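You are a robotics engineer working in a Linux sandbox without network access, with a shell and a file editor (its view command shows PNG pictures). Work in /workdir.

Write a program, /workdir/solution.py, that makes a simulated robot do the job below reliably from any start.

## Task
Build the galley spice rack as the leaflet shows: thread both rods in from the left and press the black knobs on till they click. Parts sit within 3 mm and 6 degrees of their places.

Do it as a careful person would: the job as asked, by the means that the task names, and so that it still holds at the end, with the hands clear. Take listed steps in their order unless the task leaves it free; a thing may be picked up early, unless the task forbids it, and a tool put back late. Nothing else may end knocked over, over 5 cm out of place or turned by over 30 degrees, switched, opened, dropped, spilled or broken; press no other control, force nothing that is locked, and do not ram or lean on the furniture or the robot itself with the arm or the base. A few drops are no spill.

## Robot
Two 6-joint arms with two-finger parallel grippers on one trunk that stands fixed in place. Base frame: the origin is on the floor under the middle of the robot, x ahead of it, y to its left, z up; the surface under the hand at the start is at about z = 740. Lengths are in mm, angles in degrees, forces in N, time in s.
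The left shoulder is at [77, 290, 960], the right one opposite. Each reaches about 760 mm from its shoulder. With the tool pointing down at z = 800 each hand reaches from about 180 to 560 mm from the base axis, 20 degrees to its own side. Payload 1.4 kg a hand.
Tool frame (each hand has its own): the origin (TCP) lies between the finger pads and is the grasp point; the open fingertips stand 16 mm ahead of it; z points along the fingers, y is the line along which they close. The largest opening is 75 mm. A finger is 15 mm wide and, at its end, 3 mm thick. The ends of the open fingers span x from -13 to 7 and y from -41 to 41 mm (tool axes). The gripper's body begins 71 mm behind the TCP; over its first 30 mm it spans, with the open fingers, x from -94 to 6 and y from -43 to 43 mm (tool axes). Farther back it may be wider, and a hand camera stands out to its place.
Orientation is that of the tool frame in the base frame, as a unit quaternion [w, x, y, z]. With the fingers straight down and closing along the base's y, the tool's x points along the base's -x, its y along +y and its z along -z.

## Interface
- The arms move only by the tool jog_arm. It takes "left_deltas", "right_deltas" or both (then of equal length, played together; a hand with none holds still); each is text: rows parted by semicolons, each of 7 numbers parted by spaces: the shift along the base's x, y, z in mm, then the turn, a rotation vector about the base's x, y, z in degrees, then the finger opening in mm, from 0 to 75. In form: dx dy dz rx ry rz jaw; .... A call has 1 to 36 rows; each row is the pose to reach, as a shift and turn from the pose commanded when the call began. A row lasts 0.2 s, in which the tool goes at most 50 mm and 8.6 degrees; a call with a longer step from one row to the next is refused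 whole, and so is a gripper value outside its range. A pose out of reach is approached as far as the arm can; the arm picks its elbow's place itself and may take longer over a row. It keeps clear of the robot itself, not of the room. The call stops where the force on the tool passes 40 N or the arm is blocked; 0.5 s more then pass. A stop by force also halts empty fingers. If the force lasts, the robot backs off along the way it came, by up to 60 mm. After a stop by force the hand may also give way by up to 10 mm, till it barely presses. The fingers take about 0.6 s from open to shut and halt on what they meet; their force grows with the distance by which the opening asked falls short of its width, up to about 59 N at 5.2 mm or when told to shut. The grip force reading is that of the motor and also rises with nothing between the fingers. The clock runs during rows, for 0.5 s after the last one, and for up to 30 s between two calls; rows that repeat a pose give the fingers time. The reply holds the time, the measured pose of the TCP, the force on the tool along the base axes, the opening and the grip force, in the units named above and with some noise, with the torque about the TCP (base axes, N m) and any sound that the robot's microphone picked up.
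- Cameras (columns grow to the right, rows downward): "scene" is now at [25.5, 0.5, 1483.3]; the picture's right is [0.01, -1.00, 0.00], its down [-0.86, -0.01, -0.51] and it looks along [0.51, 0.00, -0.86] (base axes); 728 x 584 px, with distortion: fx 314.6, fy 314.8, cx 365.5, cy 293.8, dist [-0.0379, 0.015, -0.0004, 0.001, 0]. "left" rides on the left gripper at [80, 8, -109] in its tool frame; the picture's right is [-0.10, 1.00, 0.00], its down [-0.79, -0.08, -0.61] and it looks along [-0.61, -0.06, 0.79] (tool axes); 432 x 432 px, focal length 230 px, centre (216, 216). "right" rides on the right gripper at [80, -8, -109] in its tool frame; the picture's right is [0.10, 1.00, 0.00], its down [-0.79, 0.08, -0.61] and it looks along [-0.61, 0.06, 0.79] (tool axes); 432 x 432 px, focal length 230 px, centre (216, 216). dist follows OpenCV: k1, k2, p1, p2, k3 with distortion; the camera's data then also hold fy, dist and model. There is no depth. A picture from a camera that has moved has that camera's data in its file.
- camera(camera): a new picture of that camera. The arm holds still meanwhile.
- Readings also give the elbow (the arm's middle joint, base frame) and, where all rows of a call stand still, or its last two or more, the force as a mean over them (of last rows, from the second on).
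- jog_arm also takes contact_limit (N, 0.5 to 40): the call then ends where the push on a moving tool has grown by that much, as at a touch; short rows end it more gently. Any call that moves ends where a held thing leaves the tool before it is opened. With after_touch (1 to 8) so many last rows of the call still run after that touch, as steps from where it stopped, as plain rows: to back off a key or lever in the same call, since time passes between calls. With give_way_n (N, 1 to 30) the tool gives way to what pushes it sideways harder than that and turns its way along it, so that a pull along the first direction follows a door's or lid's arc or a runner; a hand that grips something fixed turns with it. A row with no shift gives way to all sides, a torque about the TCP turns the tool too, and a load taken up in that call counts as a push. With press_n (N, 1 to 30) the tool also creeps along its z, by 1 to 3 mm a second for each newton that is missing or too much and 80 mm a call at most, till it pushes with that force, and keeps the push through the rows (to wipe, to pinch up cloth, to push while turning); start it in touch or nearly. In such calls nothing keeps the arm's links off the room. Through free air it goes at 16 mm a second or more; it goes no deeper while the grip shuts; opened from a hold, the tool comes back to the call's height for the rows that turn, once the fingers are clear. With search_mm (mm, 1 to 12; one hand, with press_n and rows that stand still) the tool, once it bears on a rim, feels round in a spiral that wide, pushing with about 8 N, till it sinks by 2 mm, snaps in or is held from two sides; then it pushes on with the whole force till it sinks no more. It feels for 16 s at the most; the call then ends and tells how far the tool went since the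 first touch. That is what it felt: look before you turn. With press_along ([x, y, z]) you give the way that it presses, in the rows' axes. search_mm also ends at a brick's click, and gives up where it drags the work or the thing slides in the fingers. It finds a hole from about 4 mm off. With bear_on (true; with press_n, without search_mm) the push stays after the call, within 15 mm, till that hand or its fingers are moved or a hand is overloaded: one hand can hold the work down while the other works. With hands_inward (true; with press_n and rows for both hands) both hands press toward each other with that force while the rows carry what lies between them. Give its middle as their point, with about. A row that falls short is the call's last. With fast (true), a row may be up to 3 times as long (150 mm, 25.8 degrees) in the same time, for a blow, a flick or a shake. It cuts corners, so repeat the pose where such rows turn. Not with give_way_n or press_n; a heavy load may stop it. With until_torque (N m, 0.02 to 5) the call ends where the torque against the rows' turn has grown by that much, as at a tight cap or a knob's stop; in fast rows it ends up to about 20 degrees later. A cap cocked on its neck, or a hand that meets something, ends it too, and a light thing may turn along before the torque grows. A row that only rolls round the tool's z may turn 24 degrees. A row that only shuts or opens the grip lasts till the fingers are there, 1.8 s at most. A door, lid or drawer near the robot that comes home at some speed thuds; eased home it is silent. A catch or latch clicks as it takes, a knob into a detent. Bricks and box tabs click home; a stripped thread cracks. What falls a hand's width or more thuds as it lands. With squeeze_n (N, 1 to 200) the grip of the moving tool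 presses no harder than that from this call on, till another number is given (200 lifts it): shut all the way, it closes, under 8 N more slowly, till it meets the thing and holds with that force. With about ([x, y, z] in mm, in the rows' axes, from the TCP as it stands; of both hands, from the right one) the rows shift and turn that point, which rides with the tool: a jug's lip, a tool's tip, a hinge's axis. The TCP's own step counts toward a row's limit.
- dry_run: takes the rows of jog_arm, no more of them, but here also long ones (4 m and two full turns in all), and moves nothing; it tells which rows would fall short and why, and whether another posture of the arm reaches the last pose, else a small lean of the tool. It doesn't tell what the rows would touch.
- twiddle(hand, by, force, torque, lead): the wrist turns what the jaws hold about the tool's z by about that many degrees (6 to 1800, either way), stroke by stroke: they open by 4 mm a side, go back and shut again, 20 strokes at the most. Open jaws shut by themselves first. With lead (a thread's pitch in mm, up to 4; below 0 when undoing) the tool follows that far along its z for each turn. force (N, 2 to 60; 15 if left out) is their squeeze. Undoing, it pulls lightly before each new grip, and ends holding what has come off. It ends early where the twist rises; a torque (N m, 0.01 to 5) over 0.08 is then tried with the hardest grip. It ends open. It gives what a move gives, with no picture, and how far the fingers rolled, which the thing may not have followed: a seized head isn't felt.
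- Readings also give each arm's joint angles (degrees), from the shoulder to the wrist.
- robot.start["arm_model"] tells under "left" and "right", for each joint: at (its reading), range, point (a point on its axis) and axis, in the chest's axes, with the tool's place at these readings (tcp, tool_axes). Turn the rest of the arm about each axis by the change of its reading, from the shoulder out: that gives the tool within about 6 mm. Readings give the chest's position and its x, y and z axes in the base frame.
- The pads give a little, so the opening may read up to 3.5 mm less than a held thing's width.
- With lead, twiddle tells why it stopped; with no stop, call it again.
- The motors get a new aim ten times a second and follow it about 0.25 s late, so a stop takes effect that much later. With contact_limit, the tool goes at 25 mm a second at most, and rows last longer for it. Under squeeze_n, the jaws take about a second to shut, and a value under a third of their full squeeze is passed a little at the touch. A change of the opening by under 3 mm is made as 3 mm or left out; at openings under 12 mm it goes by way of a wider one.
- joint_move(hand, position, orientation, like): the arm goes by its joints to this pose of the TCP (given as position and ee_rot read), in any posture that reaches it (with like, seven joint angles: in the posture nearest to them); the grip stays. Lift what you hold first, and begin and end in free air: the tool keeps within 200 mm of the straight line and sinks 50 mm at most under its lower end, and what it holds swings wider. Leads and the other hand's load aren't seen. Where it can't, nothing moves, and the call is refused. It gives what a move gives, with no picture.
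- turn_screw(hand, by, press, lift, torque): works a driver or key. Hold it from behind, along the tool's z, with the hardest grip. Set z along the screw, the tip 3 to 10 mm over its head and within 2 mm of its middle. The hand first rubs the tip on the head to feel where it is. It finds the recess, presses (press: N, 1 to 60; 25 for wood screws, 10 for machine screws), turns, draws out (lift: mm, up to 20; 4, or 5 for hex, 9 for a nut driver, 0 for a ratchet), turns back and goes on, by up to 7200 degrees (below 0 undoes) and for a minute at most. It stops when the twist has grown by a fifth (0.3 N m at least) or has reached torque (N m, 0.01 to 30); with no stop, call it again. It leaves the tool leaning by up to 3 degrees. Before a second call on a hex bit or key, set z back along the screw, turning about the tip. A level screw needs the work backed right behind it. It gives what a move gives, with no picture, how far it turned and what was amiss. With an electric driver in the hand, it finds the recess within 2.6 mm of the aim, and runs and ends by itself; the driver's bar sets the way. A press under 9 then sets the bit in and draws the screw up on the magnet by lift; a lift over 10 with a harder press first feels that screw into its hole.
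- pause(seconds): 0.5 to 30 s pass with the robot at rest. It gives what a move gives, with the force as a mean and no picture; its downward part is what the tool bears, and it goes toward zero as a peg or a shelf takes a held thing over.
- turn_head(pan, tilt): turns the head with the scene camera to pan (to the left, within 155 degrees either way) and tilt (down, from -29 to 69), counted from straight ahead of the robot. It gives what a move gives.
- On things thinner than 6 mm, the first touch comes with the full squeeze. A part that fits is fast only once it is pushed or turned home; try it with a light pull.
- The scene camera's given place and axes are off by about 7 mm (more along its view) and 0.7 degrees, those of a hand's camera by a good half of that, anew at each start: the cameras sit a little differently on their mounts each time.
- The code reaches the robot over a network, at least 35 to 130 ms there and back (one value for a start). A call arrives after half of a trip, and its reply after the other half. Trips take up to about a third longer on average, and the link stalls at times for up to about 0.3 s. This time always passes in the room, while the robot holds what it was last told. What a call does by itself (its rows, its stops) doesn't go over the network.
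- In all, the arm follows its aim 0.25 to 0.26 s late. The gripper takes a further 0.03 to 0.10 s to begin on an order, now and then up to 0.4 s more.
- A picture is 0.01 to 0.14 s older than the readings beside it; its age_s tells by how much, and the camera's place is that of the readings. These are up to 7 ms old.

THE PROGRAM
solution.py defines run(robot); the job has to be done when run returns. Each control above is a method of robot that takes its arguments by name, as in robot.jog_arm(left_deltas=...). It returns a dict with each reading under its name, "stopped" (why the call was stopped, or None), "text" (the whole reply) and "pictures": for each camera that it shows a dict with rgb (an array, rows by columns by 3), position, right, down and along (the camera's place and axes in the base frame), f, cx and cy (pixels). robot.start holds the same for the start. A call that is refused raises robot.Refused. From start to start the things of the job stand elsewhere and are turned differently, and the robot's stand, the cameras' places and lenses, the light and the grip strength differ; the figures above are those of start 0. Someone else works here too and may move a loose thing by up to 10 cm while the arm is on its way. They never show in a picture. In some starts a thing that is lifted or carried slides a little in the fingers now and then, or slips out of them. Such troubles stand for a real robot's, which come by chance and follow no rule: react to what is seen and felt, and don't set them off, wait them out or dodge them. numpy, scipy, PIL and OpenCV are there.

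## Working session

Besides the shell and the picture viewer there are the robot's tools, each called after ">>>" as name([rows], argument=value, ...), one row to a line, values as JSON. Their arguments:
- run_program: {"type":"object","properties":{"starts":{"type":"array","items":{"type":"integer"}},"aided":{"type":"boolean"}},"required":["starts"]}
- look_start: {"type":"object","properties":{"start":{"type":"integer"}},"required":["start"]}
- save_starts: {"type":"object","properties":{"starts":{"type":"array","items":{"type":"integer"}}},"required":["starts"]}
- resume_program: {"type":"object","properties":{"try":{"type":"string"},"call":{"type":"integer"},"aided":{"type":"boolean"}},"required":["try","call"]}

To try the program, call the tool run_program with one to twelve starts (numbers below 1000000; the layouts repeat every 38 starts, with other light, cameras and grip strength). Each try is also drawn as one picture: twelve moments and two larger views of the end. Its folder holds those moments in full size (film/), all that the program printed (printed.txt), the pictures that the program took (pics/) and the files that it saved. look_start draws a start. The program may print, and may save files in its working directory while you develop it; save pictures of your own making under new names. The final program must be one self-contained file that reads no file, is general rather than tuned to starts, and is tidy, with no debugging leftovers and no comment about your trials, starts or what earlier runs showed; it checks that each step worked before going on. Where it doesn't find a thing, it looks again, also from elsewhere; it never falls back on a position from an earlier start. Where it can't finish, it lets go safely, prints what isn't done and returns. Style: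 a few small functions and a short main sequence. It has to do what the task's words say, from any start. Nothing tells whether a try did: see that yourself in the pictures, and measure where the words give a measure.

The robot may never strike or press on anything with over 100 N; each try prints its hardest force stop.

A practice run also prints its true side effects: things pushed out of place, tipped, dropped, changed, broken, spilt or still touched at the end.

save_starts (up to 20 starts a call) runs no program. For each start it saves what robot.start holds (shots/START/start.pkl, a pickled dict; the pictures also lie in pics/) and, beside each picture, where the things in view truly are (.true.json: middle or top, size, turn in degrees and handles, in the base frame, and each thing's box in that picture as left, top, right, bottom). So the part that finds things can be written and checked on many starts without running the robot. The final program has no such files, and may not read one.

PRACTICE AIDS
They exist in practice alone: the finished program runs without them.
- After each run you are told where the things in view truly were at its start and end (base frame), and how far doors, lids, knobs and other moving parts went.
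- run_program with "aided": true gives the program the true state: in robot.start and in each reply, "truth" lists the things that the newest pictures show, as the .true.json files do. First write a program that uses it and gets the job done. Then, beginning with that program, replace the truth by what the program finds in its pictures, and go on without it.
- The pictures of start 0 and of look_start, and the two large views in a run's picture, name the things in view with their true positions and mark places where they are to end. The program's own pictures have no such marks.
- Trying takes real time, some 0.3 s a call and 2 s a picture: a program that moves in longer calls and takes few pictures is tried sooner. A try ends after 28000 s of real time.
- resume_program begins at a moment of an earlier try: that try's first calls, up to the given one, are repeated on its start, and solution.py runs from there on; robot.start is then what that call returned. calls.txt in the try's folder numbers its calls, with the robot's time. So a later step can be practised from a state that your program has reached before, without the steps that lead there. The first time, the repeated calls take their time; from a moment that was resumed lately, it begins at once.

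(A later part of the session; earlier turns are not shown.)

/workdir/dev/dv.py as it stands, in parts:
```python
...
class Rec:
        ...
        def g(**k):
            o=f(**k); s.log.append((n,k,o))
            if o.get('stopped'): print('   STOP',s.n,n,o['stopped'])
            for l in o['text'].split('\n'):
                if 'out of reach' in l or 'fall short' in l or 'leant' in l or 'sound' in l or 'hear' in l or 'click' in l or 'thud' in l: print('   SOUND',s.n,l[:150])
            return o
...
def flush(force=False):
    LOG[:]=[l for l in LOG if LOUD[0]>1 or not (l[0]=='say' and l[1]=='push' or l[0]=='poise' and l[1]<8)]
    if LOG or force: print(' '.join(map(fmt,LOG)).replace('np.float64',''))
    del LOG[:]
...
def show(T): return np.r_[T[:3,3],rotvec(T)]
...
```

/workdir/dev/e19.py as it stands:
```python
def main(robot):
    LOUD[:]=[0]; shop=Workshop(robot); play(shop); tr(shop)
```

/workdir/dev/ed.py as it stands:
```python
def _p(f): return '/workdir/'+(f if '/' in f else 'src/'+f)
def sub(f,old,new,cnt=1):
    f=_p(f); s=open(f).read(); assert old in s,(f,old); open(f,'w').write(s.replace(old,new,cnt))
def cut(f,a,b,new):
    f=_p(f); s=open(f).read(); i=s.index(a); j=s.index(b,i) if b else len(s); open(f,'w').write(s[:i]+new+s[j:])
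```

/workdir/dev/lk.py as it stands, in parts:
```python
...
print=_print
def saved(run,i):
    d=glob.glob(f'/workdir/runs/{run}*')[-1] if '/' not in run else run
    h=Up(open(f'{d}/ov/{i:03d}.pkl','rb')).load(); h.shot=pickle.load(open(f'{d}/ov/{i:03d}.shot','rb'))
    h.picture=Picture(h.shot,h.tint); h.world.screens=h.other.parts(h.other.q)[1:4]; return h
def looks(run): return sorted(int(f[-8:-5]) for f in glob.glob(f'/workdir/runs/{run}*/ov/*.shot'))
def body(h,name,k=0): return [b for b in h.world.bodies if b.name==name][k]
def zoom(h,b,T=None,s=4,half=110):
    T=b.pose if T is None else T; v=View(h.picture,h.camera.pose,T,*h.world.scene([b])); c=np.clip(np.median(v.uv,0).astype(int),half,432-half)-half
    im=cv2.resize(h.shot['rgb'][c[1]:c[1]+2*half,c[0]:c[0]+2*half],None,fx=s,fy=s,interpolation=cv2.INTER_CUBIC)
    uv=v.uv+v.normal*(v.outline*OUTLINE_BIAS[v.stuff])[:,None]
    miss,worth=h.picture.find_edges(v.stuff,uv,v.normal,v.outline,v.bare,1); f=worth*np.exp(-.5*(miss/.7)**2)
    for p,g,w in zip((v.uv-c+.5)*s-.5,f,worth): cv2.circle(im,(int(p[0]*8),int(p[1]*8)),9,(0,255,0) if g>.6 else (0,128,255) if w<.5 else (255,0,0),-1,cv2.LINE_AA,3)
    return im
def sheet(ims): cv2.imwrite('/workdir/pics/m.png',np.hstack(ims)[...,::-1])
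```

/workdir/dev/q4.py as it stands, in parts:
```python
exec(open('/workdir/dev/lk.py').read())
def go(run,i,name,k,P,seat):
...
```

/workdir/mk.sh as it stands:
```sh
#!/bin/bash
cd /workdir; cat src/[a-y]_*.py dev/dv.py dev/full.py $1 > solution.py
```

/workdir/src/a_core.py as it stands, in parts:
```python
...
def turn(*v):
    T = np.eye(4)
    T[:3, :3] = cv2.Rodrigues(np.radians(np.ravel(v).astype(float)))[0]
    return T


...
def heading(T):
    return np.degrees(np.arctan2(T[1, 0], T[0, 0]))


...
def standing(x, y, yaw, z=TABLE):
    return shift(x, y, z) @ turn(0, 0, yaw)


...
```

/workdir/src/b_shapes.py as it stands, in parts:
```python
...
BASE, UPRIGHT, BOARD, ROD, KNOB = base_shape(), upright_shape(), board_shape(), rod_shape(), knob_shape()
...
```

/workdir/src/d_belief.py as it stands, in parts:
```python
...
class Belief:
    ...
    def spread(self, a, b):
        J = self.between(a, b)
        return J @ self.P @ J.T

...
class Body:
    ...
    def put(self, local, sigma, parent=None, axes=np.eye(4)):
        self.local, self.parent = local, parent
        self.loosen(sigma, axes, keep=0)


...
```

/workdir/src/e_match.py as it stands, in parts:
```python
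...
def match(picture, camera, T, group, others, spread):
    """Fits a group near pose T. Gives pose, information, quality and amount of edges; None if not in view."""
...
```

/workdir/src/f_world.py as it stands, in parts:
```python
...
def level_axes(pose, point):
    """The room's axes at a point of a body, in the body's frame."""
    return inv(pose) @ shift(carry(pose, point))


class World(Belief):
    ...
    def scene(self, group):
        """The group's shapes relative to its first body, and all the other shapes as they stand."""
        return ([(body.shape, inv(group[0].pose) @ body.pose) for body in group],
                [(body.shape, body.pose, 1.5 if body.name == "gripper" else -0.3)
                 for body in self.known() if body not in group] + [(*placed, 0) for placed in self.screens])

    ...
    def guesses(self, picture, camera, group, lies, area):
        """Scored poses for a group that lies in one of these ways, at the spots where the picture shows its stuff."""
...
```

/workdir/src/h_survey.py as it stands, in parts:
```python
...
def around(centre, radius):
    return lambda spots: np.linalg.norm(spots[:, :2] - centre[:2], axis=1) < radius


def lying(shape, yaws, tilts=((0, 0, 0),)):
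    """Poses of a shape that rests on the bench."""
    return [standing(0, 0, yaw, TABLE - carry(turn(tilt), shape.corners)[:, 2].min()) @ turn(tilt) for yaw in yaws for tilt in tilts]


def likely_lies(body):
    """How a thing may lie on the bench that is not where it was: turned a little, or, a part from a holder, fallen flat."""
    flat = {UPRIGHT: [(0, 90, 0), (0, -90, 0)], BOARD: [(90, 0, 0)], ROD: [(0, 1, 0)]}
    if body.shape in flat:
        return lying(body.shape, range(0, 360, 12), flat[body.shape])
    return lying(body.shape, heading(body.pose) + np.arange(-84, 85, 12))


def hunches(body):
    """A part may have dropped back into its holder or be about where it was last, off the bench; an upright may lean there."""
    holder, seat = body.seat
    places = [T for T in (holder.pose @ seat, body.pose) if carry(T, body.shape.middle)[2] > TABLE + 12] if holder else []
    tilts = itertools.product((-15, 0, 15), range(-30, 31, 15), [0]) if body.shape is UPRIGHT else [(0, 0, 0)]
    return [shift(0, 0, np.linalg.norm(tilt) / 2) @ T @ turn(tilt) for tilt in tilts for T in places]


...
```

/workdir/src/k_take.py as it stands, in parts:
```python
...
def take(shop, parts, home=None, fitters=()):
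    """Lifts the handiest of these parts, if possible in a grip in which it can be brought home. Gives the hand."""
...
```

```bash
cd /workdir && cut -c1-300 runs/075_start13/log.txt | grep -v "^== [0-6] " | head -30
```

```text
[take rod right 20.06 0 [  35.66   -0.      5.66 -166.3     0.     68.88]]
laid [ 410.   -180.    748.92    0.      0.    -90.  ] [([306.0, -35.0, 785.0], 179.0, 90), ([420.0, -178.0, 747.0], 178.0, 91)]
    search rod[((0.53), (0.59), 82), ((0.53), (0.6), 74), ((0.52), (0.59), 76), ((0.52), (0.59), 72)]
found [ 412.13 -179.92  747.02   -0.78    0.79   89.51] [ 412.13 -179.92  747.02]
[take rod right -25.32 0 [   0.    -0.    11.5 -180.     0.     0. ]]
[regrip -1000.0]
[doubt 14.18]
[doubt 3.42]
[doubt 1.69]
[at [-217.3   -3.4   -3.4] [ 0.1 -0.4 -0.8]]
[advance [-212.5    0.     0.7] [-222.87   -1.26   -3.39]] [at [-229.8   -3.8   -4.6] [ 0.1 -0.6 -0.3]] [at [-218.3   -4.6    0.3] [-0.8 -0.  -0.6]]
[advance [-212.5    0.     0.7] [-223.3    -2.31    0.33]] [at [-229.6   -8.     2.3] [-1.1 -0.7  0.2]] [at [-217.    -0.6   -0.9] [ 0.1  0.  -0.7]]
[advance [-212.5    0.     0.7] [-223.16    2.47   -0.93]] [at [-229.5   -0.3   -2.8] [-0.6 -0.2 -0.4]] [at [-244.2    1.1   -3.8] [ 0.3  0.1 -0.3]]
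!! 7 @438: the rod misses a hole
== 7x0 at call 438 t=983.5 cpu=25
[slide 2 2 right [99.87 -5.06 99.95] [326.56 -46.81 739.98   0.01   0.01 -87.27] [320. -40. 742.   0.   0. -90.]]
[doubt 14.74]
[doubt 49.89]
[doubt 1.55]
[at [-216.5   -2.8   -2.4] [-0.4 -0.5 -0.8]]
[advance [-212.5    0.     0.7] [-222.94   -0.83   -2.42]] [at [-228.6   -3.5   -3.2] [-0.1 -0.5 -0.3]] [at [-217.7   -0.6   -2. ] [-0.4  0.4 -0.7]]
[advance [-212.5    0.     0.7] [-222.7     0.92   -2.01]] [at [-229.9   -0.    -3.4] [-0.1 -0.2 -0.2]] [at [-217.6   -1.9   -1.3] [-0.5  0.1 -0.5]]
[advance [-212.5    0.     0.7] [-222.13   -1.66   -1.32]] [at [-229.4   -3.7   -0.8] [-0.  -0.3 -0.1]] [at [-244.6   -4.4    0. ] [ 0.1 -0.3  0.1]]
!! 7 @488: the rod misses a hole
== 7x1 at call 488 t=1088.8 cpu=40
[doubt 17.65]
[doubt 1.76]
[at [-215.2   -4.    -2.5] [ 0.1 -0.2 -0.8]]
[advance [-212.5    0.     0.7] [-219.71   -2.46   -2.47]] [at [-227.6   -6.8   -2.3] [-0.2 -0.4 -0.1]] [at [-216.6    0.8   -2. ] [ 0.   0.4 -0.5]]
[advance [-212.5    0.     0.7] [-219.5     2.29   -1.97]] [at [-229.7    1.3   -2.1] [ 0.1 -0.2 -0. ]] [at [-216.1   -0.4   -0.8] [-0.2  0.2 -0.3]]
```

```bash
cd /workdir && cat > dev/q6.py <<'E'
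exec(open('/workdir/dev/lk.py').read())
ims=[]
for run in ('074_start13','075_start13'):
  L=looks(run); print(L[:6])
  for i in L[3:5]:
    h=saved(run,i); b=body(h,'rod',0) if body(h,'rod',0).parent is None else body(h,'rod',1); b.found=False
    b.seat=(None,None)
    G=sorted(h.world.guesses(h.picture,h.camera.pose,[b],lying(ROD,range(0,360,12),[(0,1,0)]),around(b.middle,170)),key=lambda g:-g[0])
    print(i,[(round(s,2),round(heading(P)),P[:2,3].round()) for s,P in G[:10]])
    for yaw in (-90,90):
        T=standing(412,-179,yaw,747)@turn(0,1,0); b.put(T,[6,6,.1,.1,.1,3],axes=level_axes(T,ROD.middle))
        f=match(h.picture,h.camera.pose,T,*h.world.scene([b]),h.world.spread(h.camera,b)); print('  ',yaw,round(f[2],2),round(f[3]),show(f[0]))
        ims.append(zoom(h,b,f[0],s=2))
cv2.imwrite('/workdir/pics/m.png',np.vstack([np.hstack(ims[:4]),np.hstack(ims[4:])])[...,::-1])
E
python3 dev/q6.py 2>&1 | sed 's/np.float64//g; s/array//g'
```

```text
[339, 341, 347, 362, 366, 371]
362 [((0.46), 96, ([ 410., -280.])), ((0.43), -84, ([ 410., -280.])), ((0.42), 84, ([ 400., -280.])), ((0.42), 96, ([ 405., -210.])), ((0.39), -84, ([ 405., -215.])), ((0.39), -96, ([ 400., -280.])), ((0.37), 84, ([ 400., -195.])), ((0.36), -84, ([ 400., -160.])), ((0.35), -96, ([ 400., -205.])), ((0.35), 96, ([ 400., -160.]))]
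   -90 0.79 95 [ 404.19 -179.36  746.75    0.79    0.82  -89.26]
   90 0.7 98 [ 404.11 -179.39  746.92   -0.78    0.78   90.73]
366 [((0.39), -96, ([ 400., -160.])), ((0.38), 84, ([ 400., -160.])), ((0.37), -84, ([ 400., -160.])), ((0.36), 84, ([ 400., -165.])), ((0.34), -96, ([ 400., -165.])), ((0.33), 96, ([ 400., -160.])), ((0.32), -96, ([410., -55.])), ((0.31), -84, ([ 405., -230.])), ((0.3), 96, ([ 405., -250.])), ((0.27), 84, ([410., -55.]))]
   -90 0.65 77 [ 400.06 -177.45  746.94    0.77    0.8   -89.55]
   90 0.66 82 [ 400.04 -182.9   746.93   -0.77    0.8    89.36]
[3, 9, 18, 25, 31, 36]
Traceback (most recent call last):
  File "/workdir/dev/q6.py", line 6, in <module>
    h=saved(run,i); b=body(h,'rod',0) if body(h,'rod',0).parent is None else body(h,'rod',1); b.found=False
  File "<string>", line 7, in saved
FileNotFoundError: [Errno 2] No such file or directory: '/workdir/runs/075_start13/ov/025.pkl'
```

View /workdir/pics/m.png

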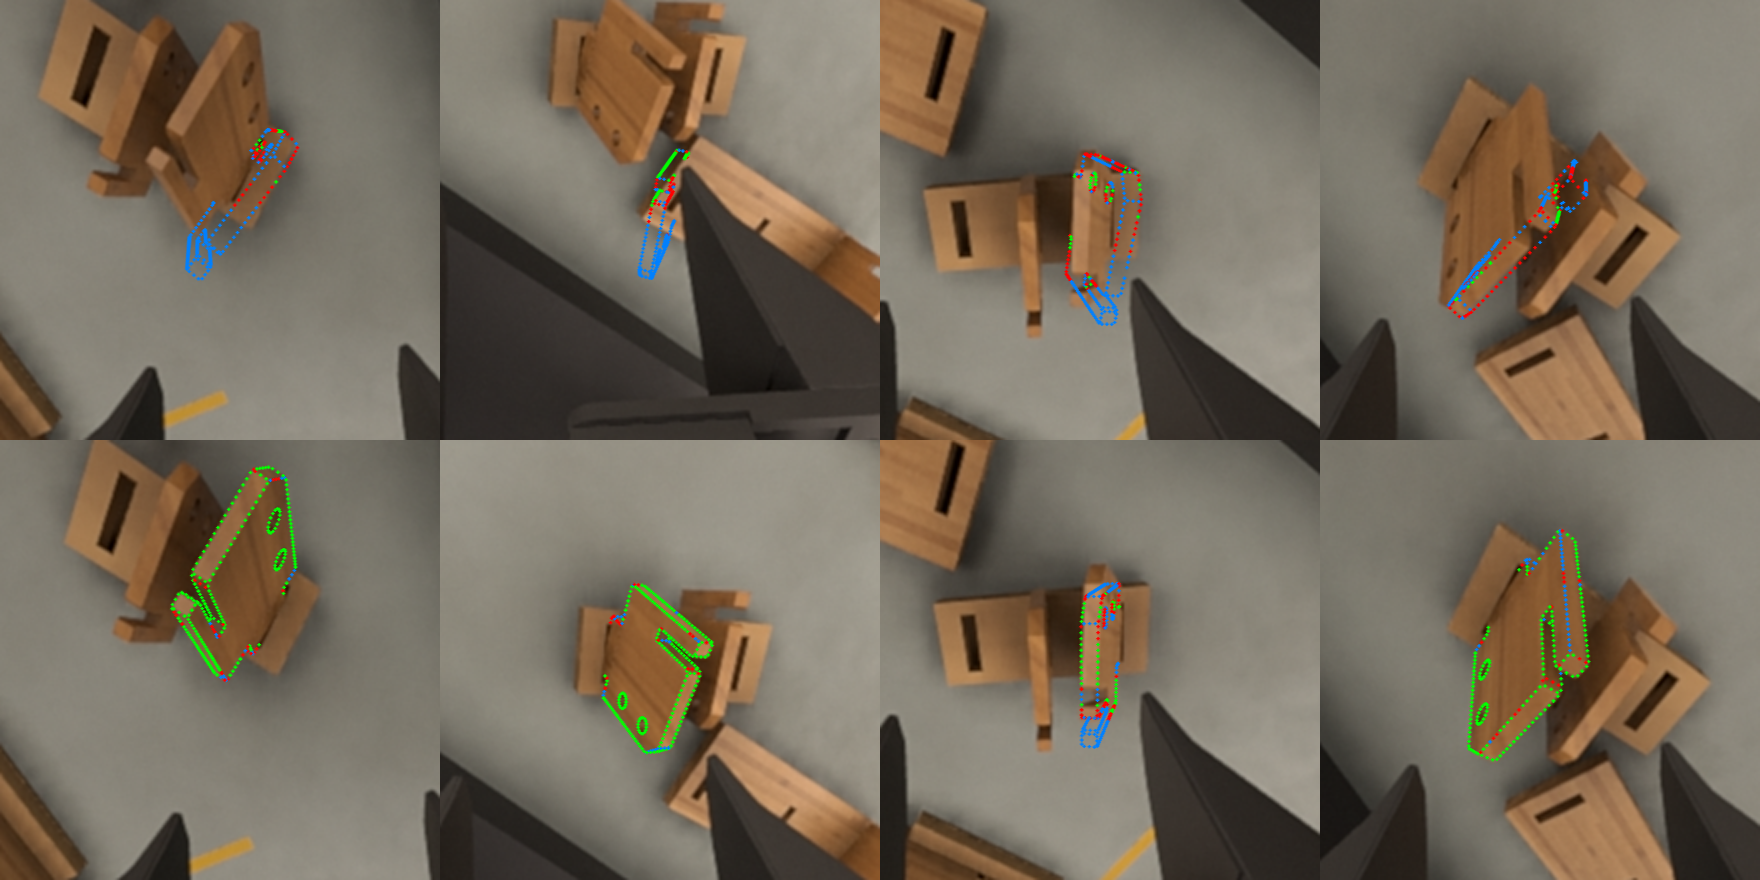

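```bash
cd /workdir && python3 - <<'E'
exec(open('dev/ed.py').read())
cut('h_survey.py','def likely_lies','def hunches','''def likely_lies(body):
    """How a thing may lie on the bench that is not where it was: a wooden part flat, anything else turned a little."""
    flat = {UPRIGHT: [(0, 90, 0), (0, -90, 0)], BOARD: [(90, 0, 0)]}
    if body.shape in flat:
        return lying(body.shape, range(0, 360, 12), flat[body.shape])
    return lying(body.shape, heading(body.pose) + np.arange(-80, 81, 8), [(0, 1 if body.shape is ROD else 0, 0)])


''')
E
./mk.sh dev/e19.py
```

```text
(no output)
```

>>> run_program(starts=[53,17,32,34,35,23,24,26,27,29,30,31], aided=true)

```text
start 53: the program ran to its end; ended at 1407 s after 626 calls; force stops 0; side effects: none; picture: runs/076_start53/film.png
truly, at the start (base frame, mm): spice rack base middle [413.0, -84.0, 749.0], turned 6.0 degrees; rack upright middle [298.0, 124.0, 797.0], turned -53.0 degrees; rack upright middle [329.0, 83.0, 797.0], turned -53.0 degrees; rack upright middle [360.0, 41.0, 797.0], turned -53.0 degrees; rack back board middle [548.0, 152.0, 788.0], turned -88.0 degrees; guard rail rod middle [566.0, -203.0, 761.0], turned -90.0 degrees; guard rail rod middle [614.0, -203.0, 761.0], turned -90.0 degrees; rail end knob middle [325.0, -256.0, 750.0], turned 59.0 degrees; rail end knob middle [491.0, -169.0, 750.0], turned 73.0 degrees; upright holder middle [323.0, 79.0, 751.0], turned -53.0 degrees; back board holder middle [548.0, 152.0, 752.0], turned -88.0 degrees; battery gauge middle [430.0, 390.0, 759.0], turned -90.0 degrees; power outlet middle [515.0, 330.0, 760.0], turned -90.0 degrees
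truly, at the end (base frame, mm): spice rack base middle [332.0, -165.0, 749.0], turned -96.0 degrees; rack upright middle [323.0, -264.0, 793.0], turned -96.0 degrees; rack upright middle [343.0, -65.0, 792.0], turned -96.0 degrees; rack upright middle [333.0, -165.0, 792.0], turned -96.0 degrees; rack back board middle [361.0, -167.0, 801.0], turned -96.0 degrees; guard rail rod middle [305.0, -163.0, 785.0], turned 174.0 degrees; guard rail rod middle [305.0, -165.0, 817.0], turned -6.0 degrees; rail end knob middle [294.0, -275.0, 785.0], turned -9.0 degrees; rail end knob middle [294.0, -277.0, 817.0], turned -6.0 degrees; battery gauge middle [430.0, 390.0, 759.0], turned -90.0 degrees; charging outlet middle [515.0, 400.0, 760.0], turned -90.0 degrees; power outlet middle [515.0, 330.0, 760.0], turned -90.0 degrees; switch panel middle [470.0, 585.0, 765.0], turned -90.0 degrees; upright holder middle [321.0, 81.0, 751.0], turned -54.0 degrees; dimmer unit middle [590.0, 400.0, 762.0], turned -90.0 degrees; dimmer knob middle [590.0, 330.0, 750.0], turned -90.0 degrees
7@382:rod is not where it was; 7@425:rod is not where it was; END8 625

start 17: the program ran to its end; ended at 1549 s after 690 calls; force stops 0; side effects: none; picture: runs/076_start17/film.png
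truly, at the start (base frame, mm): spice rack base middle [330.0, -90.0, 749.0], turned 100.0 degrees; rack upright middle [479.0, 76.0, 797.0], turned -91.0 degrees; rack upright middle [479.0, 24.0, 797.0], turned -91.0 degrees; rack upright middle [478.0, -28.0, 797.0], turned -91.0 degrees; rack back board middle [590.0, 100.0, 788.0], turned -99.0 degrees; guard rail rod middle [547.0, -315.0, 761.0], turned -82.0 degrees; guard rail rod middle [595.0, -308.0, 761.0], turned -82.0 degrees; rail end knob middle [386.0, -303.0, 750.0], turned 75.0 degrees; rail end knob middle [334.0, -339.0, 750.0], turned 117.0 degrees; battery gauge middle [430.0, 340.0, 759.0], turned -90.0 degrees; switch panel middle [470.0, 535.0, 765.0], turned -90.0 degrees; charging outlet middle [515.0, 350.0, 760.0], turned -90.0 degrees; power outlet middle [515.0, 280.0, 760.0], turned -90.0 degrees; dimmer unit middle [590.0, 350.0, 762.0], turned -90.0 degrees; dimmer knob middle [590.0, 280.0, 750.0], turned -90.0 degrees; upright holder middle [472.0, 24.0, 751.0], turned -91.0 degrees
truly, at the end (base frame, mm): spice rack base middle [351.0, -24.0, 749.0], turned -83.0 degrees; rack upright middle [364.0, -122.0, 793.0], turned -83.0 degrees; rack upright middle [340.0, 75.0, 792.0], turned -83.0 degrees; rack upright middle [352.0, -24.0, 792.0], turned -83.0 degrees; rack back board middle [380.0, -20.0, 801.0], turned -83.0 degrees; guard rail rod middle [324.0, -28.0, 785.0], turned 7.0 degrees; guard rail rod middle [324.0, -30.0, 817.0], turned 7.0 degrees; rail end knob middle [338.0, -140.0, 785.0], turned -6.0 degrees; rail end knob middle [338.0, -141.0, 817.0], turned 6.0 degrees; battery gauge middle [430.0, 340.0, 759.0], turned -90.0 degrees; charging outlet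 middle [515.0, 350.0, 760.0], turned -90.0 degrees; switch panel middle [470.0, 535.0, 765.0], turned -90.0 degrees; power outlet middle [515.0, 280.0, 760.0], turned -90.0 degrees; rail rest middle [570.0, -309.0, 751.0], turned -82.0 degrees; dimmer unit middle [590.0, 350.0, 762.0], turned -90.0 degrees; dimmer knob middle [590.0, 280.0, 750.0], turned -90.0 degrees
2@212:upright doesn't go into it; 2@230:upright doesn't go into it; 9@523:knob is not where it was; 9@583:knob doesn't snap on; 10@627:knob is not where it was; END8 689

start 32: the program ran to its end; ended at 1483 s after 670 calls; force stops 0; side effects: none; picture: runs/076_start32/film.png
truly, at the start (base frame, mm): spice rack base middle [241.0, -174.0, 749.0], turned -96.0 degrees; rack upright middle [396.0, 133.0, 797.0], turned -84.0 degrees; rack upright middle [402.0, 82.0, 797.0], turned -84.0 degrees; rack upright middle [407.0, 30.0, 797.0], turned -84.0 degrees; rack back board middle [524.0, 6.0, 788.0], turned -104.0 degrees; guard rail rod middle [531.0, -312.0, 761.0], turned -82.0 degrees; guard rail rod middle [578.0, -305.0, 761.0], turned -82.0 degrees; rail end knob middle [447.0, -220.0, 750.0], turned 73.0 degrees; rail end knob middle [346.0, -361.0, 750.0], turned 83.0 degrees; battery gauge middle [430.0, 340.0, 759.0], turned -90.0 degrees; charging outlet middle [515.0, 350.0, 760.0], turned -90.0 degrees; switch panel middle [470.0, 535.0, 765.0], turned -90.0 degrees; power outlet middle [515.0, 280.0, 760.0], turned -90.0 degrees; dimmer unit middle [590.0, 350.0, 762.0], turned -90.0 degrees; dimmer knob middle [590.0, 280.0, 750.0], turned -90.0 degrees; upright holder middle [395.0, 81.0, 751.0], turned -84.0 degrees
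truly, at the end (base frame, mm): spice rack base middle [332.0, -159.0, 749.0], turned -106.0 degrees; rack upright middle [360.0, -64.0, 792.0], turned -106.0 degrees; rack upright middle [333.0, -160.0, 792.0], turned -106.0 degrees; rack upright middle [306.0, -256.0, 793.0], turned -106.0 degrees; rack back board middle [360.0, -167.0, 801.0], turned -106.0 degrees; guard rail rod middle [305.0, -154.0, 785.0], turned -16.0 degrees; guard rail rod middle [305.0, -155.0, 817.0], turned 164.0 degrees; rail end knob middle [275.0, -264.0, 817.0], turned -16.0 degrees; rail end knob middle [275.0, -262.0, 785.0], turned -17.0 degrees; battery gauge middle [430.0, 340.0, 759.0], turned -90.0 degrees; charging outlet middle [515.0, 350.0, 760.0], turned -90.0 degrees; switch panel middle [470.0, 535.0, 765.0], turned -90.0 degrees; power outlet middle [515.0, 280.0, 760.0], turned -90.0 degrees; rail rest middle [556.0, -305.0, 751.0], turned -82.0 degrees; upright holder middle [394.0, 81.0, 751.0], turned -84.0 degrees; dimmer unit middle [590.0, 350.0, 762.0], turned -90.0 degrees
1@127:upright is not where it wa; 1@162:upright doesn't go into it; 5@379:rod misses a hole; END8 669

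start 34: the program ran to its end; ended at 1287 s after 499 calls; force stops 0; side effects: none; picture: runs/076_start34/film.png
truly, at the start (base frame, mm): spice rack base middle [359.0, -124.0, 749.0], turned -64.0 degrees; rack upright middle [466.0, 200.0, 797.0], turned -54.0 degrees; rack upright middle [497.0, 158.0, 797.0], turned -54.0 degrees; rack upright middle [527.0, 116.0, 797.0], turned -54.0 degrees; rack back board middle [621.0, 2.0, 788.0], turned -82.0 degrees; guard rail rod middle [571.0, -292.0, 761.0], turned -77.0 degrees; guard rail rod middle [618.0, -281.0, 761.0], turned -77.0 degrees; rail end knob middle [493.0, -270.0, 750.0], turned 84.0 degrees; rail end knob middle [397.0, -341.0, 750.0], turned 125.0 degrees; battery gauge middle [480.0, 340.0, 759.0], turned -90.0 degrees; switch panel middle [520.0, 535.0, 765.0], turned -90.0 degrees; charging outlet middle [565.0, 350.0, 760.0], turned -90.0 degrees; rail rest middle [594.0, -284.0, 751.0], turned -77.0 degrees; power outlet middle [565.0, 280.0, 760.0], turned -90.0 degrees; upright holder middle [491.0, 154.0, 751.0], turned -54.0 degrees; dimmer unit middle [640.0, 350.0, 762.0], turned -90.0 degrees
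truly, at the end (base frame, mm): spice rack base middle [332.0, 12.0, 749.0], turned -89.0 degrees; rack upright middle [334.0, 12.0, 792.0], turned -89.0 degrees; rack upright middle [336.0, -88.0, 792.0], turned -88.0 degrees; rack upright middle [421.0, 157.0, 760.0], turned -144.0 degrees; rack back board middle [621.0, 2.0, 788.0], turned -82.0 degrees; guard rail rod middle [571.0, -292.0, 761.0], turned -77.0 degrees; guard rail rod middle [618.0, -281.0, 761.0], turned -77.0 degrees; rail end knob middle [493.0, -270.0, 750.0], turned 84.0 degrees; rail end knob middle [397.0, -341.0, 750.0], turned 125.0 degrees; battery gauge middle [480.0, 340.0, 759.0], turned -90.0 degrees; switch panel middle [520.0, 535.0, 765.0], turned -90.0 degrees; charging outlet middle [565.0, 350.0, 760.0], turned -90.0 degrees; power outlet middle [565.0, 280.0, 760.0], turned -90.0 degrees; rail rest middle [594.0, -284.0, 751.0], turned -77.0 degrees; upright holder middle [491.0, 154.0, 751.0], turned -54.0 degrees; dimmer unit middle [640.0, 350.0, 762.0], turned -90.0 degrees
1@117:base is not where it was; 3@187:upright is not where it wa; 3@211:upright was not found; 3@235:upright was not found; 3@258:upright was not found; +; +; +; +; +; +; +; +; +; +; END2 498

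start 35: the program ran to its end; ended at 1382 s after 637 calls; force stops 0; side effects: none; picture: runs/076_start35/film.png
truly, at the start (base frame, mm): spice rack base middle [384.0, -122.0, 749.0], turned 125.0 degrees; rack upright middle [386.0, 185.0, 797.0], turned -94.0 degrees; rack upright middle [382.0, 133.0, 797.0], turned -94.0 degrees; rack upright middle [378.0, 81.0, 797.0], turned -94.0 degrees; rack back board middle [561.0, 10.0, 788.0], turned -116.0 degrees; guard rail rod middle [549.0, -304.0, 761.0], turned -97.0 degrees; guard rail rod middle [597.0, -310.0, 761.0], turned -97.0 degrees; rail end knob middle [573.0, -160.0, 750.0], turned 121.0 degrees; rail end knob middle [375.0, -357.0, 750.0], turned 86.0 degrees; upright holder middle [375.0, 133.0, 751.0], turned -94.0 degrees; rail rest middle [573.0, -305.0, 751.0], turned -97.0 degrees; back board holder middle [561.0, 10.0, 752.0], turned -116.0 degrees; battery gauge middle [430.0, 340.0, 759.0], turned -90.0 degrees; power outlet middle [515.0, 280.0, 760.0], turned -90.0 degrees
truly, at the end (base frame, mm): spice rack base middle [332.0, -115.0, 749.0], turned -91.0 degrees; rack upright middle [333.0, -116.0, 792.0], turned -91.0 degrees; rack upright middle [334.0, -16.0, 792.0], turned -90.0 degrees; rack upright middle [332.0, -215.0, 793.0], turned -91.0 degrees; rack back board middle [361.0, -116.0, 801.0], turned -91.0 degrees; guard rail rod middle [305.0, -117.0, 785.0], turned 179.0 degrees; guard rail rod middle [305.0, -117.0, 817.0], turned 179.0 degrees; rail end knob middle [304.0, -230.0, 817.0], turned -7.0 degrees; rail end knob middle [304.0, -229.0, 785.0], turned -5.0 degrees; battery gauge middle [430.0, 340.0, 759.0], turned -90.0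 degrees; charging outlet middle [515.0, 350.0, 760.0], turned -90.0 degrees; switch panel middle [470.0, 535.0, 765.0], turned -90.0 degrees; power outlet middle [515.0, 280.0, 760.0], turned -90.0 degrees; upright holder middle [374.0, 134.0, 751.0], turned -94.0 degrees; rail rest middle [573.0, -305.0, 751.0], turned -97.0 degrees; dimmer unit middle [590.0, 350.0, 762.0], turned -90.0 degrees
2@194:upright doesn't go into it; 3@225:upright is not where it wa; 9@483:knob is not where it was; END8 636

start 23: the program ran to its end; ended at 1460 s after 605 calls; force stops 0; side effects: none; picture: runs/076_start23/film.png
truly, at the start (base frame, mm): spice rack base middle [364.0, 44.0, 749.0], turned 7.0 degrees; rack upright middle [376.0, 278.0, 797.0], turned -65.0 degrees; rack upright middle [398.0, 231.0, 797.0], turned -65.0 degrees; rack upright middle [420.0, 184.0, 797.0], turned -65.0 degrees; rack back board middle [556.0, 221.0, 788.0], turned -98.0 degrees; guard rail rod middle [557.0, -102.0, 761.0], turned -79.0 degrees; guard rail rod middle [604.0, -93.0, 761.0], turned -79.0 degrees; rail end knob middle [430.0, -109.0, 750.0], turned 59.0 degrees; rail end knob middle [381.0, -232.0, 750.0], turned 74.0 degrees; upright holder middle [391.0, 228.0, 751.0], turned -65.0 degrees; back board holder middle [556.0, 221.0, 752.0], turned -98.0 degrees; battery gauge middle [480.0, 440.0, 759.0], turned -90.0 degrees; power outlet middle [565.0, 380.0, 760.0], turned -90.0 degrees
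truly, at the end (base frame, mm): spice rack base middle [317.0, -18.0, 749.0], turned -82.0 degrees; rack upright middle [318.0, -18.0, 792.0], turned -82.0 degrees; rack upright middle [332.0, -117.0, 792.0], turned -82.0 degrees; rack upright middle [304.0, 80.0, 793.0], turned -82.0 degrees; rack back board middle [346.0, -15.0, 801.0], turned -82.0 degrees; guard rail rod middle [291.0, -25.0, 785.0], turned -172.0 degrees; guard rail rod middle [291.0, -26.0, 817.0], turned -172.0 degrees; rail end knob middle [307.0, -138.0, 817.0], turned 36.0 degrees; rail end knob middle [307.0, -137.0, 785.0], turned 9.0 degrees; upright holder middle [390.0, 227.0, 751.0], turned -65.0 degrees; battery gauge middle [480.0, 440.0, 759.0], turned -90.0 degrees; power outlet middle [565.0, 380.0, 760.0], turned -90.0 degrees; charging outlet middle [565.0, 450.0, 760.0], turned -90.0 degrees; back board holder middle [557.0, 221.0, 752.0], turned -96.0 degrees; switch panel middle [520.0, 635.0, 765.0], turned -90.0 degrees
3@236:upright doesn't go into it; 4@304:back board misses its slot; END8 604

start 24: the program ran to its end; ended at 1423 s after 652 calls; force stops 0; side effects: none; picture: runs/076_start24/film.png
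truly, at the start (base frame, mm): spice rack base middle [440.0, -15.0, 749.0], turned -167.0 degrees; rack upright middle [522.0, 239.0, 797.0], turned -127.0 degrees; rack upright middle [490.0, 198.0, 797.0], turned -127.0 degrees; rack upright middle [459.0, 156.0, 797.0], turned -127.0 degrees; rack back board middle [622.0, 105.0, 788.0], turned -93.0 degrees; guard rail rod middle [611.0, -165.0, 761.0], turned -94.0 degrees; guard rail rod middle [659.0, -169.0, 761.0], turned -94.0 degrees; rail end knob middle [495.0, -147.0, 750.0], turned 78.0 degrees; rail end knob middle [395.0, -158.0, 750.0], turned 53.0 degrees; battery gauge middle [480.0, 440.0, 759.0], turned -90.0 degrees; rail rest middle [635.0, -165.0, 751.0], turned -94.0 degrees; charging outlet middle [565.0, 450.0, 760.0], turned -90.0 degrees; switch panel middle [520.0, 635.0, 765.0], turned -90.0 degrees; power outlet middle [565.0, 380.0, 760.0], turned -90.0 degrees; upright holder middle [485.0, 202.0, 751.0], turned -127.0 degrees; dimmer unit middle [640.0, 450.0, 762.0], turned -90.0 degrees
truly, at the end (base frame, mm): spice rack base middle [312.0, -12.0, 749.0], turned -88.0 degrees; rack upright middle [310.0, 87.0, 793.0], turned -88.0 degrees; rack upright middle [313.0, -12.0, 792.0], turned -88.0 degrees; rack upright middle [317.0, -112.0, 792.0], turned -88.0 degrees; rack back board middle [341.0, -11.0, 801.0], turned -88.0 degrees; guard rail rod middle [285.0, -15.0, 785.0], turned -178.0 degrees; guard rail rod middle [285.0, -15.0, 817.0], turned -178.0 degrees; rail end knob middle [289.0, -127.0, 817.0], turned 5.0 degrees; rail end knob middle [289.0, -128.0, 785.0], turned 3.0 degrees; battery gauge middle [480.0, 440.0, 759.0], turned -90.0 degrees; upright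 holder middle [485.0, 202.0, 751.0], turned -127.0 degrees; power outlet middle [565.0, 380.0, 760.0], turned -90.0 degrees; charging outlet middle [565.0, 450.0, 760.0], turned -90.0 degrees; switch panel middle [520.0, 635.0, 765.0], turned -90.0 degrees
4@247:back board catches on the ; 4@305:back board misses its slot; 5@364:rod is not where it was; 5@389:rod is not where it was; END8 651

start 26: the program ran to its end; ended at 1580 s after 704 calls; force stops 0; side effects: none; picture: runs/076_start26/film.png
truly, at the start (base frame, mm): spice rack base middle [339.0, -84.0, 749.0], turned 27.0 degrees; rack upright middle [318.0, 235.0, 797.0], turned -68.0 degrees; rack upright middle [338.0, 187.0, 797.0], turned -68.0 degrees; rack upright middle [358.0, 138.0, 797.0], turned -68.0 degrees; rack back board middle [509.0, 149.0, 788.0], turned -92.0 degrees; guard rail rod middle [562.0, -167.0, 761.0], turned -77.0 degrees; guard rail rod middle [609.0, -157.0, 761.0], turned -77.0 degrees; rail end knob middle [499.0, -278.0, 750.0], turned 120.0 degrees; rail end knob middle [501.0, -222.0, 750.0], turned 106.0 degrees; upright holder middle [332.0, 184.0, 751.0], turned -68.0 degrees; back board holder middle [509.0, 149.0, 752.0], turned -92.0 degrees; power outlet middle [515.0, 330.0, 760.0], turned -90.0 degrees; battery gauge middle [430.0, 390.0, 759.0], turned -90.0 degrees; charging outlet middle [515.0, 400.0, 760.0], turned -90.0 degrees; dimmer knob middle [590.0, 330.0, 750.0], turned -90.0 degrees; rail rest middle [585.0, -160.0, 751.0], turned -77.0 degrees
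truly, at the end (base frame, mm): spice rack base middle [332.0, -74.0, 749.0], turned -78.0 degrees; rack upright middle [312.0, 24.0, 793.0], turned -78.0 degrees; rack upright middle [333.0, -73.0, 792.0], turned -79.0 degrees; rack upright middle [353.0, -171.0, 792.0], turned -79.0 degrees; rack back board middle [360.0, -68.0, 801.0], turned -78.0 degrees; guard rail rod middle [306.0, -81.0, 785.0], turned -168.0 degrees; guard rail rod middle [306.0, -81.0, 817.0], turned -168.0 degrees; rail end knob middle [329.0, -191.0, 817.0], turned 15.0 degrees; rail end knob middle [329.0, -191.0, 785.0], turned 168.0 degrees; battery gauge middle [430.0, 390.0, 759.0], turned -90.0 degrees; upright holder middle [331.0, 184.0, 751.0], turned -68.0 degrees; charging outlet middle [515.0, 400.0, 760.0], turned -90.0 degrees; power outlet middle [515.0, 330.0, 760.0], turned -90.0 degrees; switch panel middle [470.0, 585.0, 765.0], turned -90.0 degrees; dimmer unit middle [590.0, 400.0, 762.0], turned -90.0 degrees; dimmer knob middle [590.0, 330.0, 750.0], turned -90.0 degrees
1@84:base is not where it was; 1@148:upright doesn't go into it; 2@196:upright doesn't go into it; 2@214:upright doesn't go into it; 4@325:back board misses its slot; 5@358:rod is not where it was; 5@421:rod misses a hole; 7@478:rod is not where it was; 7@554:rod misses a hole; END8 703

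start 27: the program ran to its end; ended at 1177 s after 529 calls; force stops 0; side effects: none; picture: runs/076_start27/film.png
truly, at the start (base frame, mm): spice rack base middle [405.0, -65.0, 749.0], turned -113.0 degrees; rack upright middle [504.0, 263.0, 797.0], turned -103.0 degrees; rack upright middle [492.0, 213.0, 797.0], turned -103.0 degrees; rack upright middle [481.0, 162.0, 797.0], turned -103.0 degrees; rack back board middle [604.0, 113.0, 788.0], turned -100.0 degrees; guard rail rod middle [579.0, -240.0, 761.0], turned -97.0 degrees; guard rail rod middle [627.0, -246.0, 761.0], turned -97.0 degrees; rail end knob middle [447.0, -237.0, 750.0], turned 68.0 degrees; rail end knob middle [523.0, -256.0, 750.0], turned 102.0 degrees; battery gauge middle [480.0, 390.0, 759.0], turned -90.0 degrees; switch panel middle [520.0, 585.0, 765.0], turned -90.0 degrees; charging outlet middle [565.0, 400.0, 760.0], turned -90.0 degrees; power outlet middle [565.0, 330.0, 760.0], turned -90.0 degrees; upright holder middle [485.0, 214.0, 751.0], turned -103.0 degrees; dimmer unit middle [640.0, 400.0, 762.0], turned -90.0 degrees
truly, at the end (base frame, mm): spice rack base middle [309.0, -19.0, 749.0], turned -90.0 degrees; rack upright middle [310.0, 81.0, 792.0], turned -90.0 degrees; rack upright middle [310.0, -19.0, 792.0], turned -90.0 degrees; rack upright middle [310.0, -118.0, 793.0], turned -90.0 degrees; rack back board middle [338.0, -18.0, 801.0], turned 90.0 degrees; guard rail rod middle [282.0, -20.0, 785.0], turned 180.0 degrees; guard rail rod middle [282.0, -21.0, 817.0], turned 180.0 degrees; rail end knob middle [281.0, -133.0, 785.0], turned -178.0 degrees; rail end knob middle [281.0, -134.0, 817.0], turned -1.0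 degrees; battery gauge middle [480.0, 390.0, 759.0], turned -90.0 degrees; upright holder middle [485.0, 214.0, 751.0], turned -103.0 degrees; charging outlet middle [565.0, 400.0, 760.0], turned -90.0 degrees; power outlet middle [565.0, 330.0, 760.0], turned -90.0 degrees; switch panel middle [520.0, 585.0, 765.0], turned -90.0 degrees; rail rest middle [603.0, -240.0, 751.0], turned -98.0 degrees; dimmer unit middle [640.0, 400.0, 762.0], turned -90.0 degrees
3@200:upright doesn't go into it; END8 528

start 29: the program ran to its end; ended at 1243 s after 560 calls; force stops 0; side effects: none; picture: runs/076_start29/film.png
truly, at the start (base frame, mm): spice rack base middle [359.0, 43.0, 749.0], turned -22.0 degrees; rack upright middle [464.0, 324.0, 797.0], turned -76.0 degrees; rack upright middle [477.0, 273.0, 797.0], turned -76.0 degrees; rack upright middle [490.0, 223.0, 797.0], turned -76.0 degrees; rack back board middle [600.0, 241.0, 788.0], turned -72.0 degrees; guard rail rod middle [537.0, -134.0, 761.0], turned -101.0 degrees; guard rail rod middle [584.0, -143.0, 761.0], turned -100.0 degrees; rail end knob middle [399.0, -126.0, 750.0], turned 67.0 degrees; rail end knob middle [405.0, -218.0, 750.0], turned 57.0 degrees; battery gauge middle [430.0, 490.0, 759.0], turned -90.0 degrees; rail rest middle [561.0, -136.0, 751.0], turned -100.0 degrees; charging outlet middle [515.0, 500.0, 760.0], turned -90.0 degrees; power outlet middle [515.0, 430.0, 760.0], turned -90.0 degrees; switch panel middle [470.0, 685.0, 765.0], turned -90.0 degrees; upright holder middle [470.0, 272.0, 751.0], turned -76.0 degrees; dimmer unit middle [590.0, 500.0, 762.0], turned -90.0 degrees
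truly, at the end (base frame, mm): spice rack base middle [312.0, -4.0, 749.0], turned -87.0 degrees; rack upright middle [319.0, -103.0, 793.0], turned -87.0 degrees; rack upright middle [308.0, 96.0, 793.0], turned -86.0 degrees; rack upright middle [313.0, -4.0, 792.0], turned -86.0 degrees; rack back board middle [341.0, -2.0, 801.0], turned -87.0 degrees; guard rail rod middle [286.0, -7.0, 785.0], turned -177.0 degrees; guard rail rod middle [286.0, -7.0, 817.0], turned -177.0 degrees; rail end knob middle [292.0, -119.0, 817.0], turned -173.0 degrees; rail end knob middle [292.0, -120.0, 785.0], turned -176.0 degrees; battery gauge middle [430.0, 490.0, 759.0], turned -90.0 degrees; upright holder middle [470.0, 271.0, 751.0], turned -76.0 degrees; power outlet middle [515.0, 430.0, 760.0], turned -90.0 degrees; charging outlet middle [515.0, 500.0, 760.0], turned -90.0 degrees; dimmer knob middle [590.0, 430.0, 750.0], turned -90.0 degrees; dimmer unit middle [590.0, 500.0, 762.0], turned -90.0 degrees; back board holder middle [598.0, 241.0, 752.0], turned -72.0 degrees
3@255:upright doesn't go into it; 7@388:rod is not where it was; END8 559

start 30: the program ran to its end; ended at 1379 s after 623 calls; force stops 0; side effects: none; picture: runs/076_start30/film.png
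truly, at the start (base frame, mm): spice rack base middle [362.0, -115.0, 749.0], turned 151.0 degrees; rack upright middle [505.0, 242.0, 797.0], turned -118.0 degrees; rack upright middle [480.0, 196.0, 797.0], turned -118.0 degrees; rack upright middle [455.0, 150.0, 797.0], turned -118.0 degrees; rack back board middle [618.0, 79.0, 788.0], turned -108.0 degrees; guard rail rod middle [528.0, -165.0, 761.0], turned -94.0 degrees; guard rail rod middle [575.0, -168.0, 761.0], turned -94.0 degrees; rail end knob middle [463.0, -258.0, 750.0], turned 95.0 degrees; rail end knob middle [322.0, -279.0, 750.0], turned 112.0 degrees; battery gauge middle [430.0, 390.0, 759.0], turned -90.0 degrees; charging outlet middle [515.0, 400.0, 760.0], turned -90.0 degrees; switch panel middle [470.0, 585.0, 765.0], turned -90.0 degrees; power outlet middle [515.0, 330.0, 760.0], turned -90.0 degrees; upright holder middle [474.0, 199.0, 751.0], turned -118.0 degrees; dimmer unit middle [590.0, 400.0, 762.0], turned -90.0 degrees; rail rest middle [552.0, -164.0, 751.0], turned -94.0 degrees
truly, at the end (base frame, mm): spice rack base middle [321.0, -13.0, 749.0], turned -86.0 degrees; rack upright middle [316.0, 87.0, 793.0], turned -86.0 degrees; rack upright middle [322.0, -13.0, 792.0], turned -87.0 degrees; rack upright middle [328.0, -113.0, 792.0], turned -87.0 degrees; rack back board middle [350.0, -11.0, 801.0], turned -86.0 degrees; guard rail rod middle [294.0, -17.0, 817.0], turned -177.0 degrees; guard rail rod middle [294.0, -17.0, 785.0], turned -177.0 degrees; rail end knob middle [301.0, -130.0, 817.0], turned 6.0 degrees; rail end knob middle [301.0, -129.0, 785.0], turned -177.0 degrees; battery gauge middle [430.0, 390.0, 759.0], turned -90.0 degrees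; charging outlet middle [515.0, 400.0, 760.0], turned -90.0 degrees; power outlet middle [515.0, 330.0, 760.0], turned -90.0 degrees; upright holder middle [474.0, 199.0, 751.0], turned -118.0 degrees; switch panel middle [470.0, 585.0, 765.0], turned -90.0 degrees; dimmer unit middle [590.0, 400.0, 762.0], turned -90.0 degrees; dimmer knob middle [590.0, 330.0, 750.0], turned -90.0 degrees
3@223:upright doesn't go into it; 4@300:back board misses its slot; 5@363:rod is not where it was; END8 622

start 31: the program ran to its end; ended at 1465 s after 653 calls; force stops 0; side effects: none; picture: runs/076_start31/film.png
truly, at the start (base frame, mm): spice rack base middle [416.0, -37.0, 749.0], turned 42.0 degrees; rack upright middle [451.0, 225.0, 797.0], turned -92.0 degrees; rack upright middle [448.0, 173.0, 797.0], turned -92.0 degrees; rack upright middle [446.0, 121.0, 797.0], turned -92.0 degrees; rack back board middle [591.0, 65.0, 788.0], turned -77.0 degrees; guard rail rod middle [566.0, -203.0, 761.0], turned -90.0 degrees; guard rail rod middle [614.0, -203.0, 761.0], turned -90.0 degrees; rail end knob middle [483.0, -284.0, 750.0], turned 106.0 degrees; rail end knob middle [386.0, -338.0, 750.0], turned 73.0 degrees; battery gauge middle [430.0, 390.0, 759.0], turned -90.0 degrees; switch panel middle [470.0, 585.0, 765.0], turned -90.0 degrees; charging outlet middle [515.0, 400.0, 760.0], turned -90.0 degrees; power outlet middle [515.0, 330.0, 760.0], turned -90.0 degrees; dimmer unit middle [590.0, 400.0, 762.0], turned -90.0 degrees; upright holder middle [441.0, 173.0, 751.0], turned -92.0 degrees; dimmer knob middle [590.0, 330.0, 750.0], turned -90.0 degrees
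truly, at the end (base frame, mm): spice rack base middle [323.0, -13.0, 749.0], turned -78.0 degrees; rack upright middle [303.0, 85.0, 793.0], turned -78.0 degrees; rack upright middle [345.0, -110.0, 793.0], turned -78.0 degrees; rack upright middle [324.0, -13.0, 792.0], turned -78.0 degrees; rack back board middle [351.0, -7.0, 801.0], turned -78.0 degrees; guard rail rod middle [297.0, -20.0, 785.0], turned -168.0 degrees; guard rail rod middle [297.0, -20.0, 817.0], turned -168.0 degrees; rail end knob middle [320.0, -130.0, 817.0], turned 7.0 degrees; rail end knob middle [321.0, -131.0, 785.0], turned -16.0 degrees; battery gauge middle [430.0, 390.0, 759.0], turned -90.0 degrees; charging outlet middle [515.0, 400.0, 760.0], turned -90.0 degrees; power outlet middle [515.0, 330.0, 760.0], turned -90.0 degrees; upright holder middle [441.0, 173.0, 751.0], turned -92.0 degrees; switch panel middle [470.0, 585.0, 765.0], turned -90.0 degrees; dimmer unit middle [590.0, 400.0, 762.0], turned -90.0 degrees; dimmer knob middle [590.0, 330.0, 750.0], turned -90.0 degrees
3@226:upright doesn't go into it; 5@289:rod is not where it was; 5@315:rod is not where it was; 5@341:rod is not where it was; 9@534:knob is not where it was; END8 652
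```

```bash
cd /workdir; grep -v "^ *look" runs/076_start34/log.txt | sed -n '/^== 2 at/,$p' | head -16 | cut -c1-220; for s in 53 24 26 29 30 31; do echo "--- $s"; grep -B4 "rod is not where" runs/076_start$s/log.txt | cut -c1-330 | grep -v "^==\|^--"; done; ls runs/076_start34/ov/*.jpg | sed 's/.*\///; s/.jpg//' | tr '\n' ' ' | cut -c130-260
```

```text
== 2 at call 173 t=344.3 cpu=55
[take upright left 32.18 1 [   0.     -6.     66.   -119.27  119.27   15.7 ]]
   STOP 187 jog_arm stopped in row 14 (left hand): the held thing left the tool; the commanded pose is now the measured one
!! 3 @187: the upright is not where it was
== 3x0 at call 187 t=373.8 cpu=57
    search upright[((0.28), (0.33), 51), ((0.27), (0.33), 51), ((0.26), (0.31), 51), ((0.25), (0.29), 60)]
    search upright[((0.29), (0.39), 27), ((0.28), (0.35), 40), ((0.28), (0.32), 59), ((0.27), (0.33), 41)]
    search upright[((0.32), (0.41), 37), ((0.3), (0.38), 35), ((0.29), (0.35), 49), ((0.29), (0.35), 49)]
    search upright[((0.27), (0.34), 37), ((0.24), (0.3), 36), ((0.21), (0.27), 38), ((0.21), (0.23), 100)]
    search upright[((0.23), (0.31), 27), ((0.23), (0.31), 27), ((0.21), (0.29), 26), ((0.19), (0.24), 43)]
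    search upright[((0.29), (0.37), 38), ((0.28), (0.32), 67), ((0.27), (0.33), 41), ((0.27), (0.33), 41)]
    search upright[((0.32), (0.38), 51), ((0.32), (0.38), 51), ((0.29), (0.4), 27), ((0.27), (0.3), 75)]
!! 3 @211: the upright was not found
== 3x1 at call 211 t=439.4 cpu=86
    search upright[((0.25), (0.33), 32), ((0.24), (0.32), 32), ((0.23), (0.31), 31), ((0.22), (0.29), 34)]
    search upright[((0.31), (0.37), 50), ((0.31), (0.37), 50), ((0.31), (0.36), 65), ((0.28), (0.32), 65)]
--- 53
[rod at [-1.89  4.52  3.31] [  5.61 -27.16  45.27]] [at [-22.7  -3.1  -1.7] [ 0.2  0.4 -0.5]]
[take rod left 19.41 1 [-96.    -4.9    4.9   15.54 140.    57.99]]
[poise 9 [ -3.6   5.4 -11.7]]
!! 7 @382: the rod is not where it was
[take rod right 14.04 0 [  94.     -3.46    6.     10.45 -145.55  -39.  ]]
[regrip -1000.0]
[poise 9 [ 3.5 -1.9  3.3]]
[poise 9 [ 5.8 -4.   7.7]] [poise 9 [ 3.2 -2.2  4.7]]
!! 7 @425: the rod is not where it was
--- 24
[slide 4 4 left [ 99.91  -5.17 100.03] [292.31   4.14 739.96  -0.01   0.02 -97.96] [320.   0. 742.   0.   0. -90.]]
[take rod left 22.03 1 [-96.    -4.9    4.9   15.54 140.    57.99]]
[poise 9 [-6.5  7.3 -3.8]]
[poise 9 [-4.   9.5 -3.1]] [poise 9 [ -7.7  13.9 -14.8]]
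!! 5 @364: the rod is not where it was
[take rod left 22.33 1 [-96.    -4.9    4.9   15.54 140.    57.99]]
[poise 9 [ 2.4 -1.2  5. ]]
!! 5 @389: the rod is not where it was
--- 26
[seated [ 0.56  0.19  0.43  0.   -0.17  0.06]]
[take rod left 24.0 1 [-96.    -1.79   6.69   5.25 148.89  19.6 ]]
[poise 9 [-4.1  4.4 -8.6]]
!! 5 @358: the rod is not where it was
[at [0.5 0.2 2.5] [ 0.4 -0.3  0.1]]
[rod at [-1.56  2.17  2.99] [  4.49 -27.8   45.3 ]] [at [-21.7  -0.4   0.8] [ 0.1  0.1 -0.1]]
[take rod left 22.14 1 [-96.    -3.46   6.    10.45 145.55  39.  ]]
!! 7 @478: the rod is not where it was
--- 29
[at [-0.1  1.6 -0.5] [ 0.1 -0.3 -0.2]]
[rod at [-2.36  0.65 -0.9 ] [ -1.1  -27.47  45.17]] [at [-23.8   0.3  -0.5] [-0.1 -0.1 -0.2]]
[take rod left 22.76 1 [-96.    -3.46   6.    10.45 145.55  39.  ]]
!! 7 @388: the rod is not where it was
--- 30
[poise 8 [ 1.2 -1.1  1.2]]
[take rod left 24.07 1 [-96.    -3.46   6.    10.45 145.55  39.  ]]
[poise 9 [-6.7  2.7  0.5]]
[poise 9 [-4.2  5.1 -0.2]] [poise 9 [-10.5  13.  -14.2]]
!! 5 @363: the rod is not where it was
--- 31
[doubt 0.48] [at [ 0.3 -1.9 74.2] [ 0.1 -0.  -0.2]] [at [-0.4  0.3 50.9] [0.  0.  0.1]] [at [ 1.2  0.2 34.1] [ 0.3 -0.2 -0.2]] [at [0.7 0.5 0.7] [ 0.2 -0.1 -0. ]]
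[seated [ 0.27  0.2   0.06 -0.42  0.06  0.14]]
[take rod left 23.61 1 [-96.    -4.9    4.9   15.54 140.    57.99]]
!! 5 @289: the rod is not where it was
[take rod left 23.5 1 [-96.    -4.9    4.9   15.54 140.    57.99]]
[poise 9 [ 2.2 -1.   4.7]]
!! 5 @315: the rod is not where it was
[take rod left 23.02 1 [-96.    -4.9    4.9   15.54 140.    57.99]]
!! 5 @341: the rod is not where it was
30 133 145 148 150 155 158 161 172 173 176 179 185 192 196 199 202 205 208 211 214 217 220 224 227 231 235 239 242 245 248 251 254 
```

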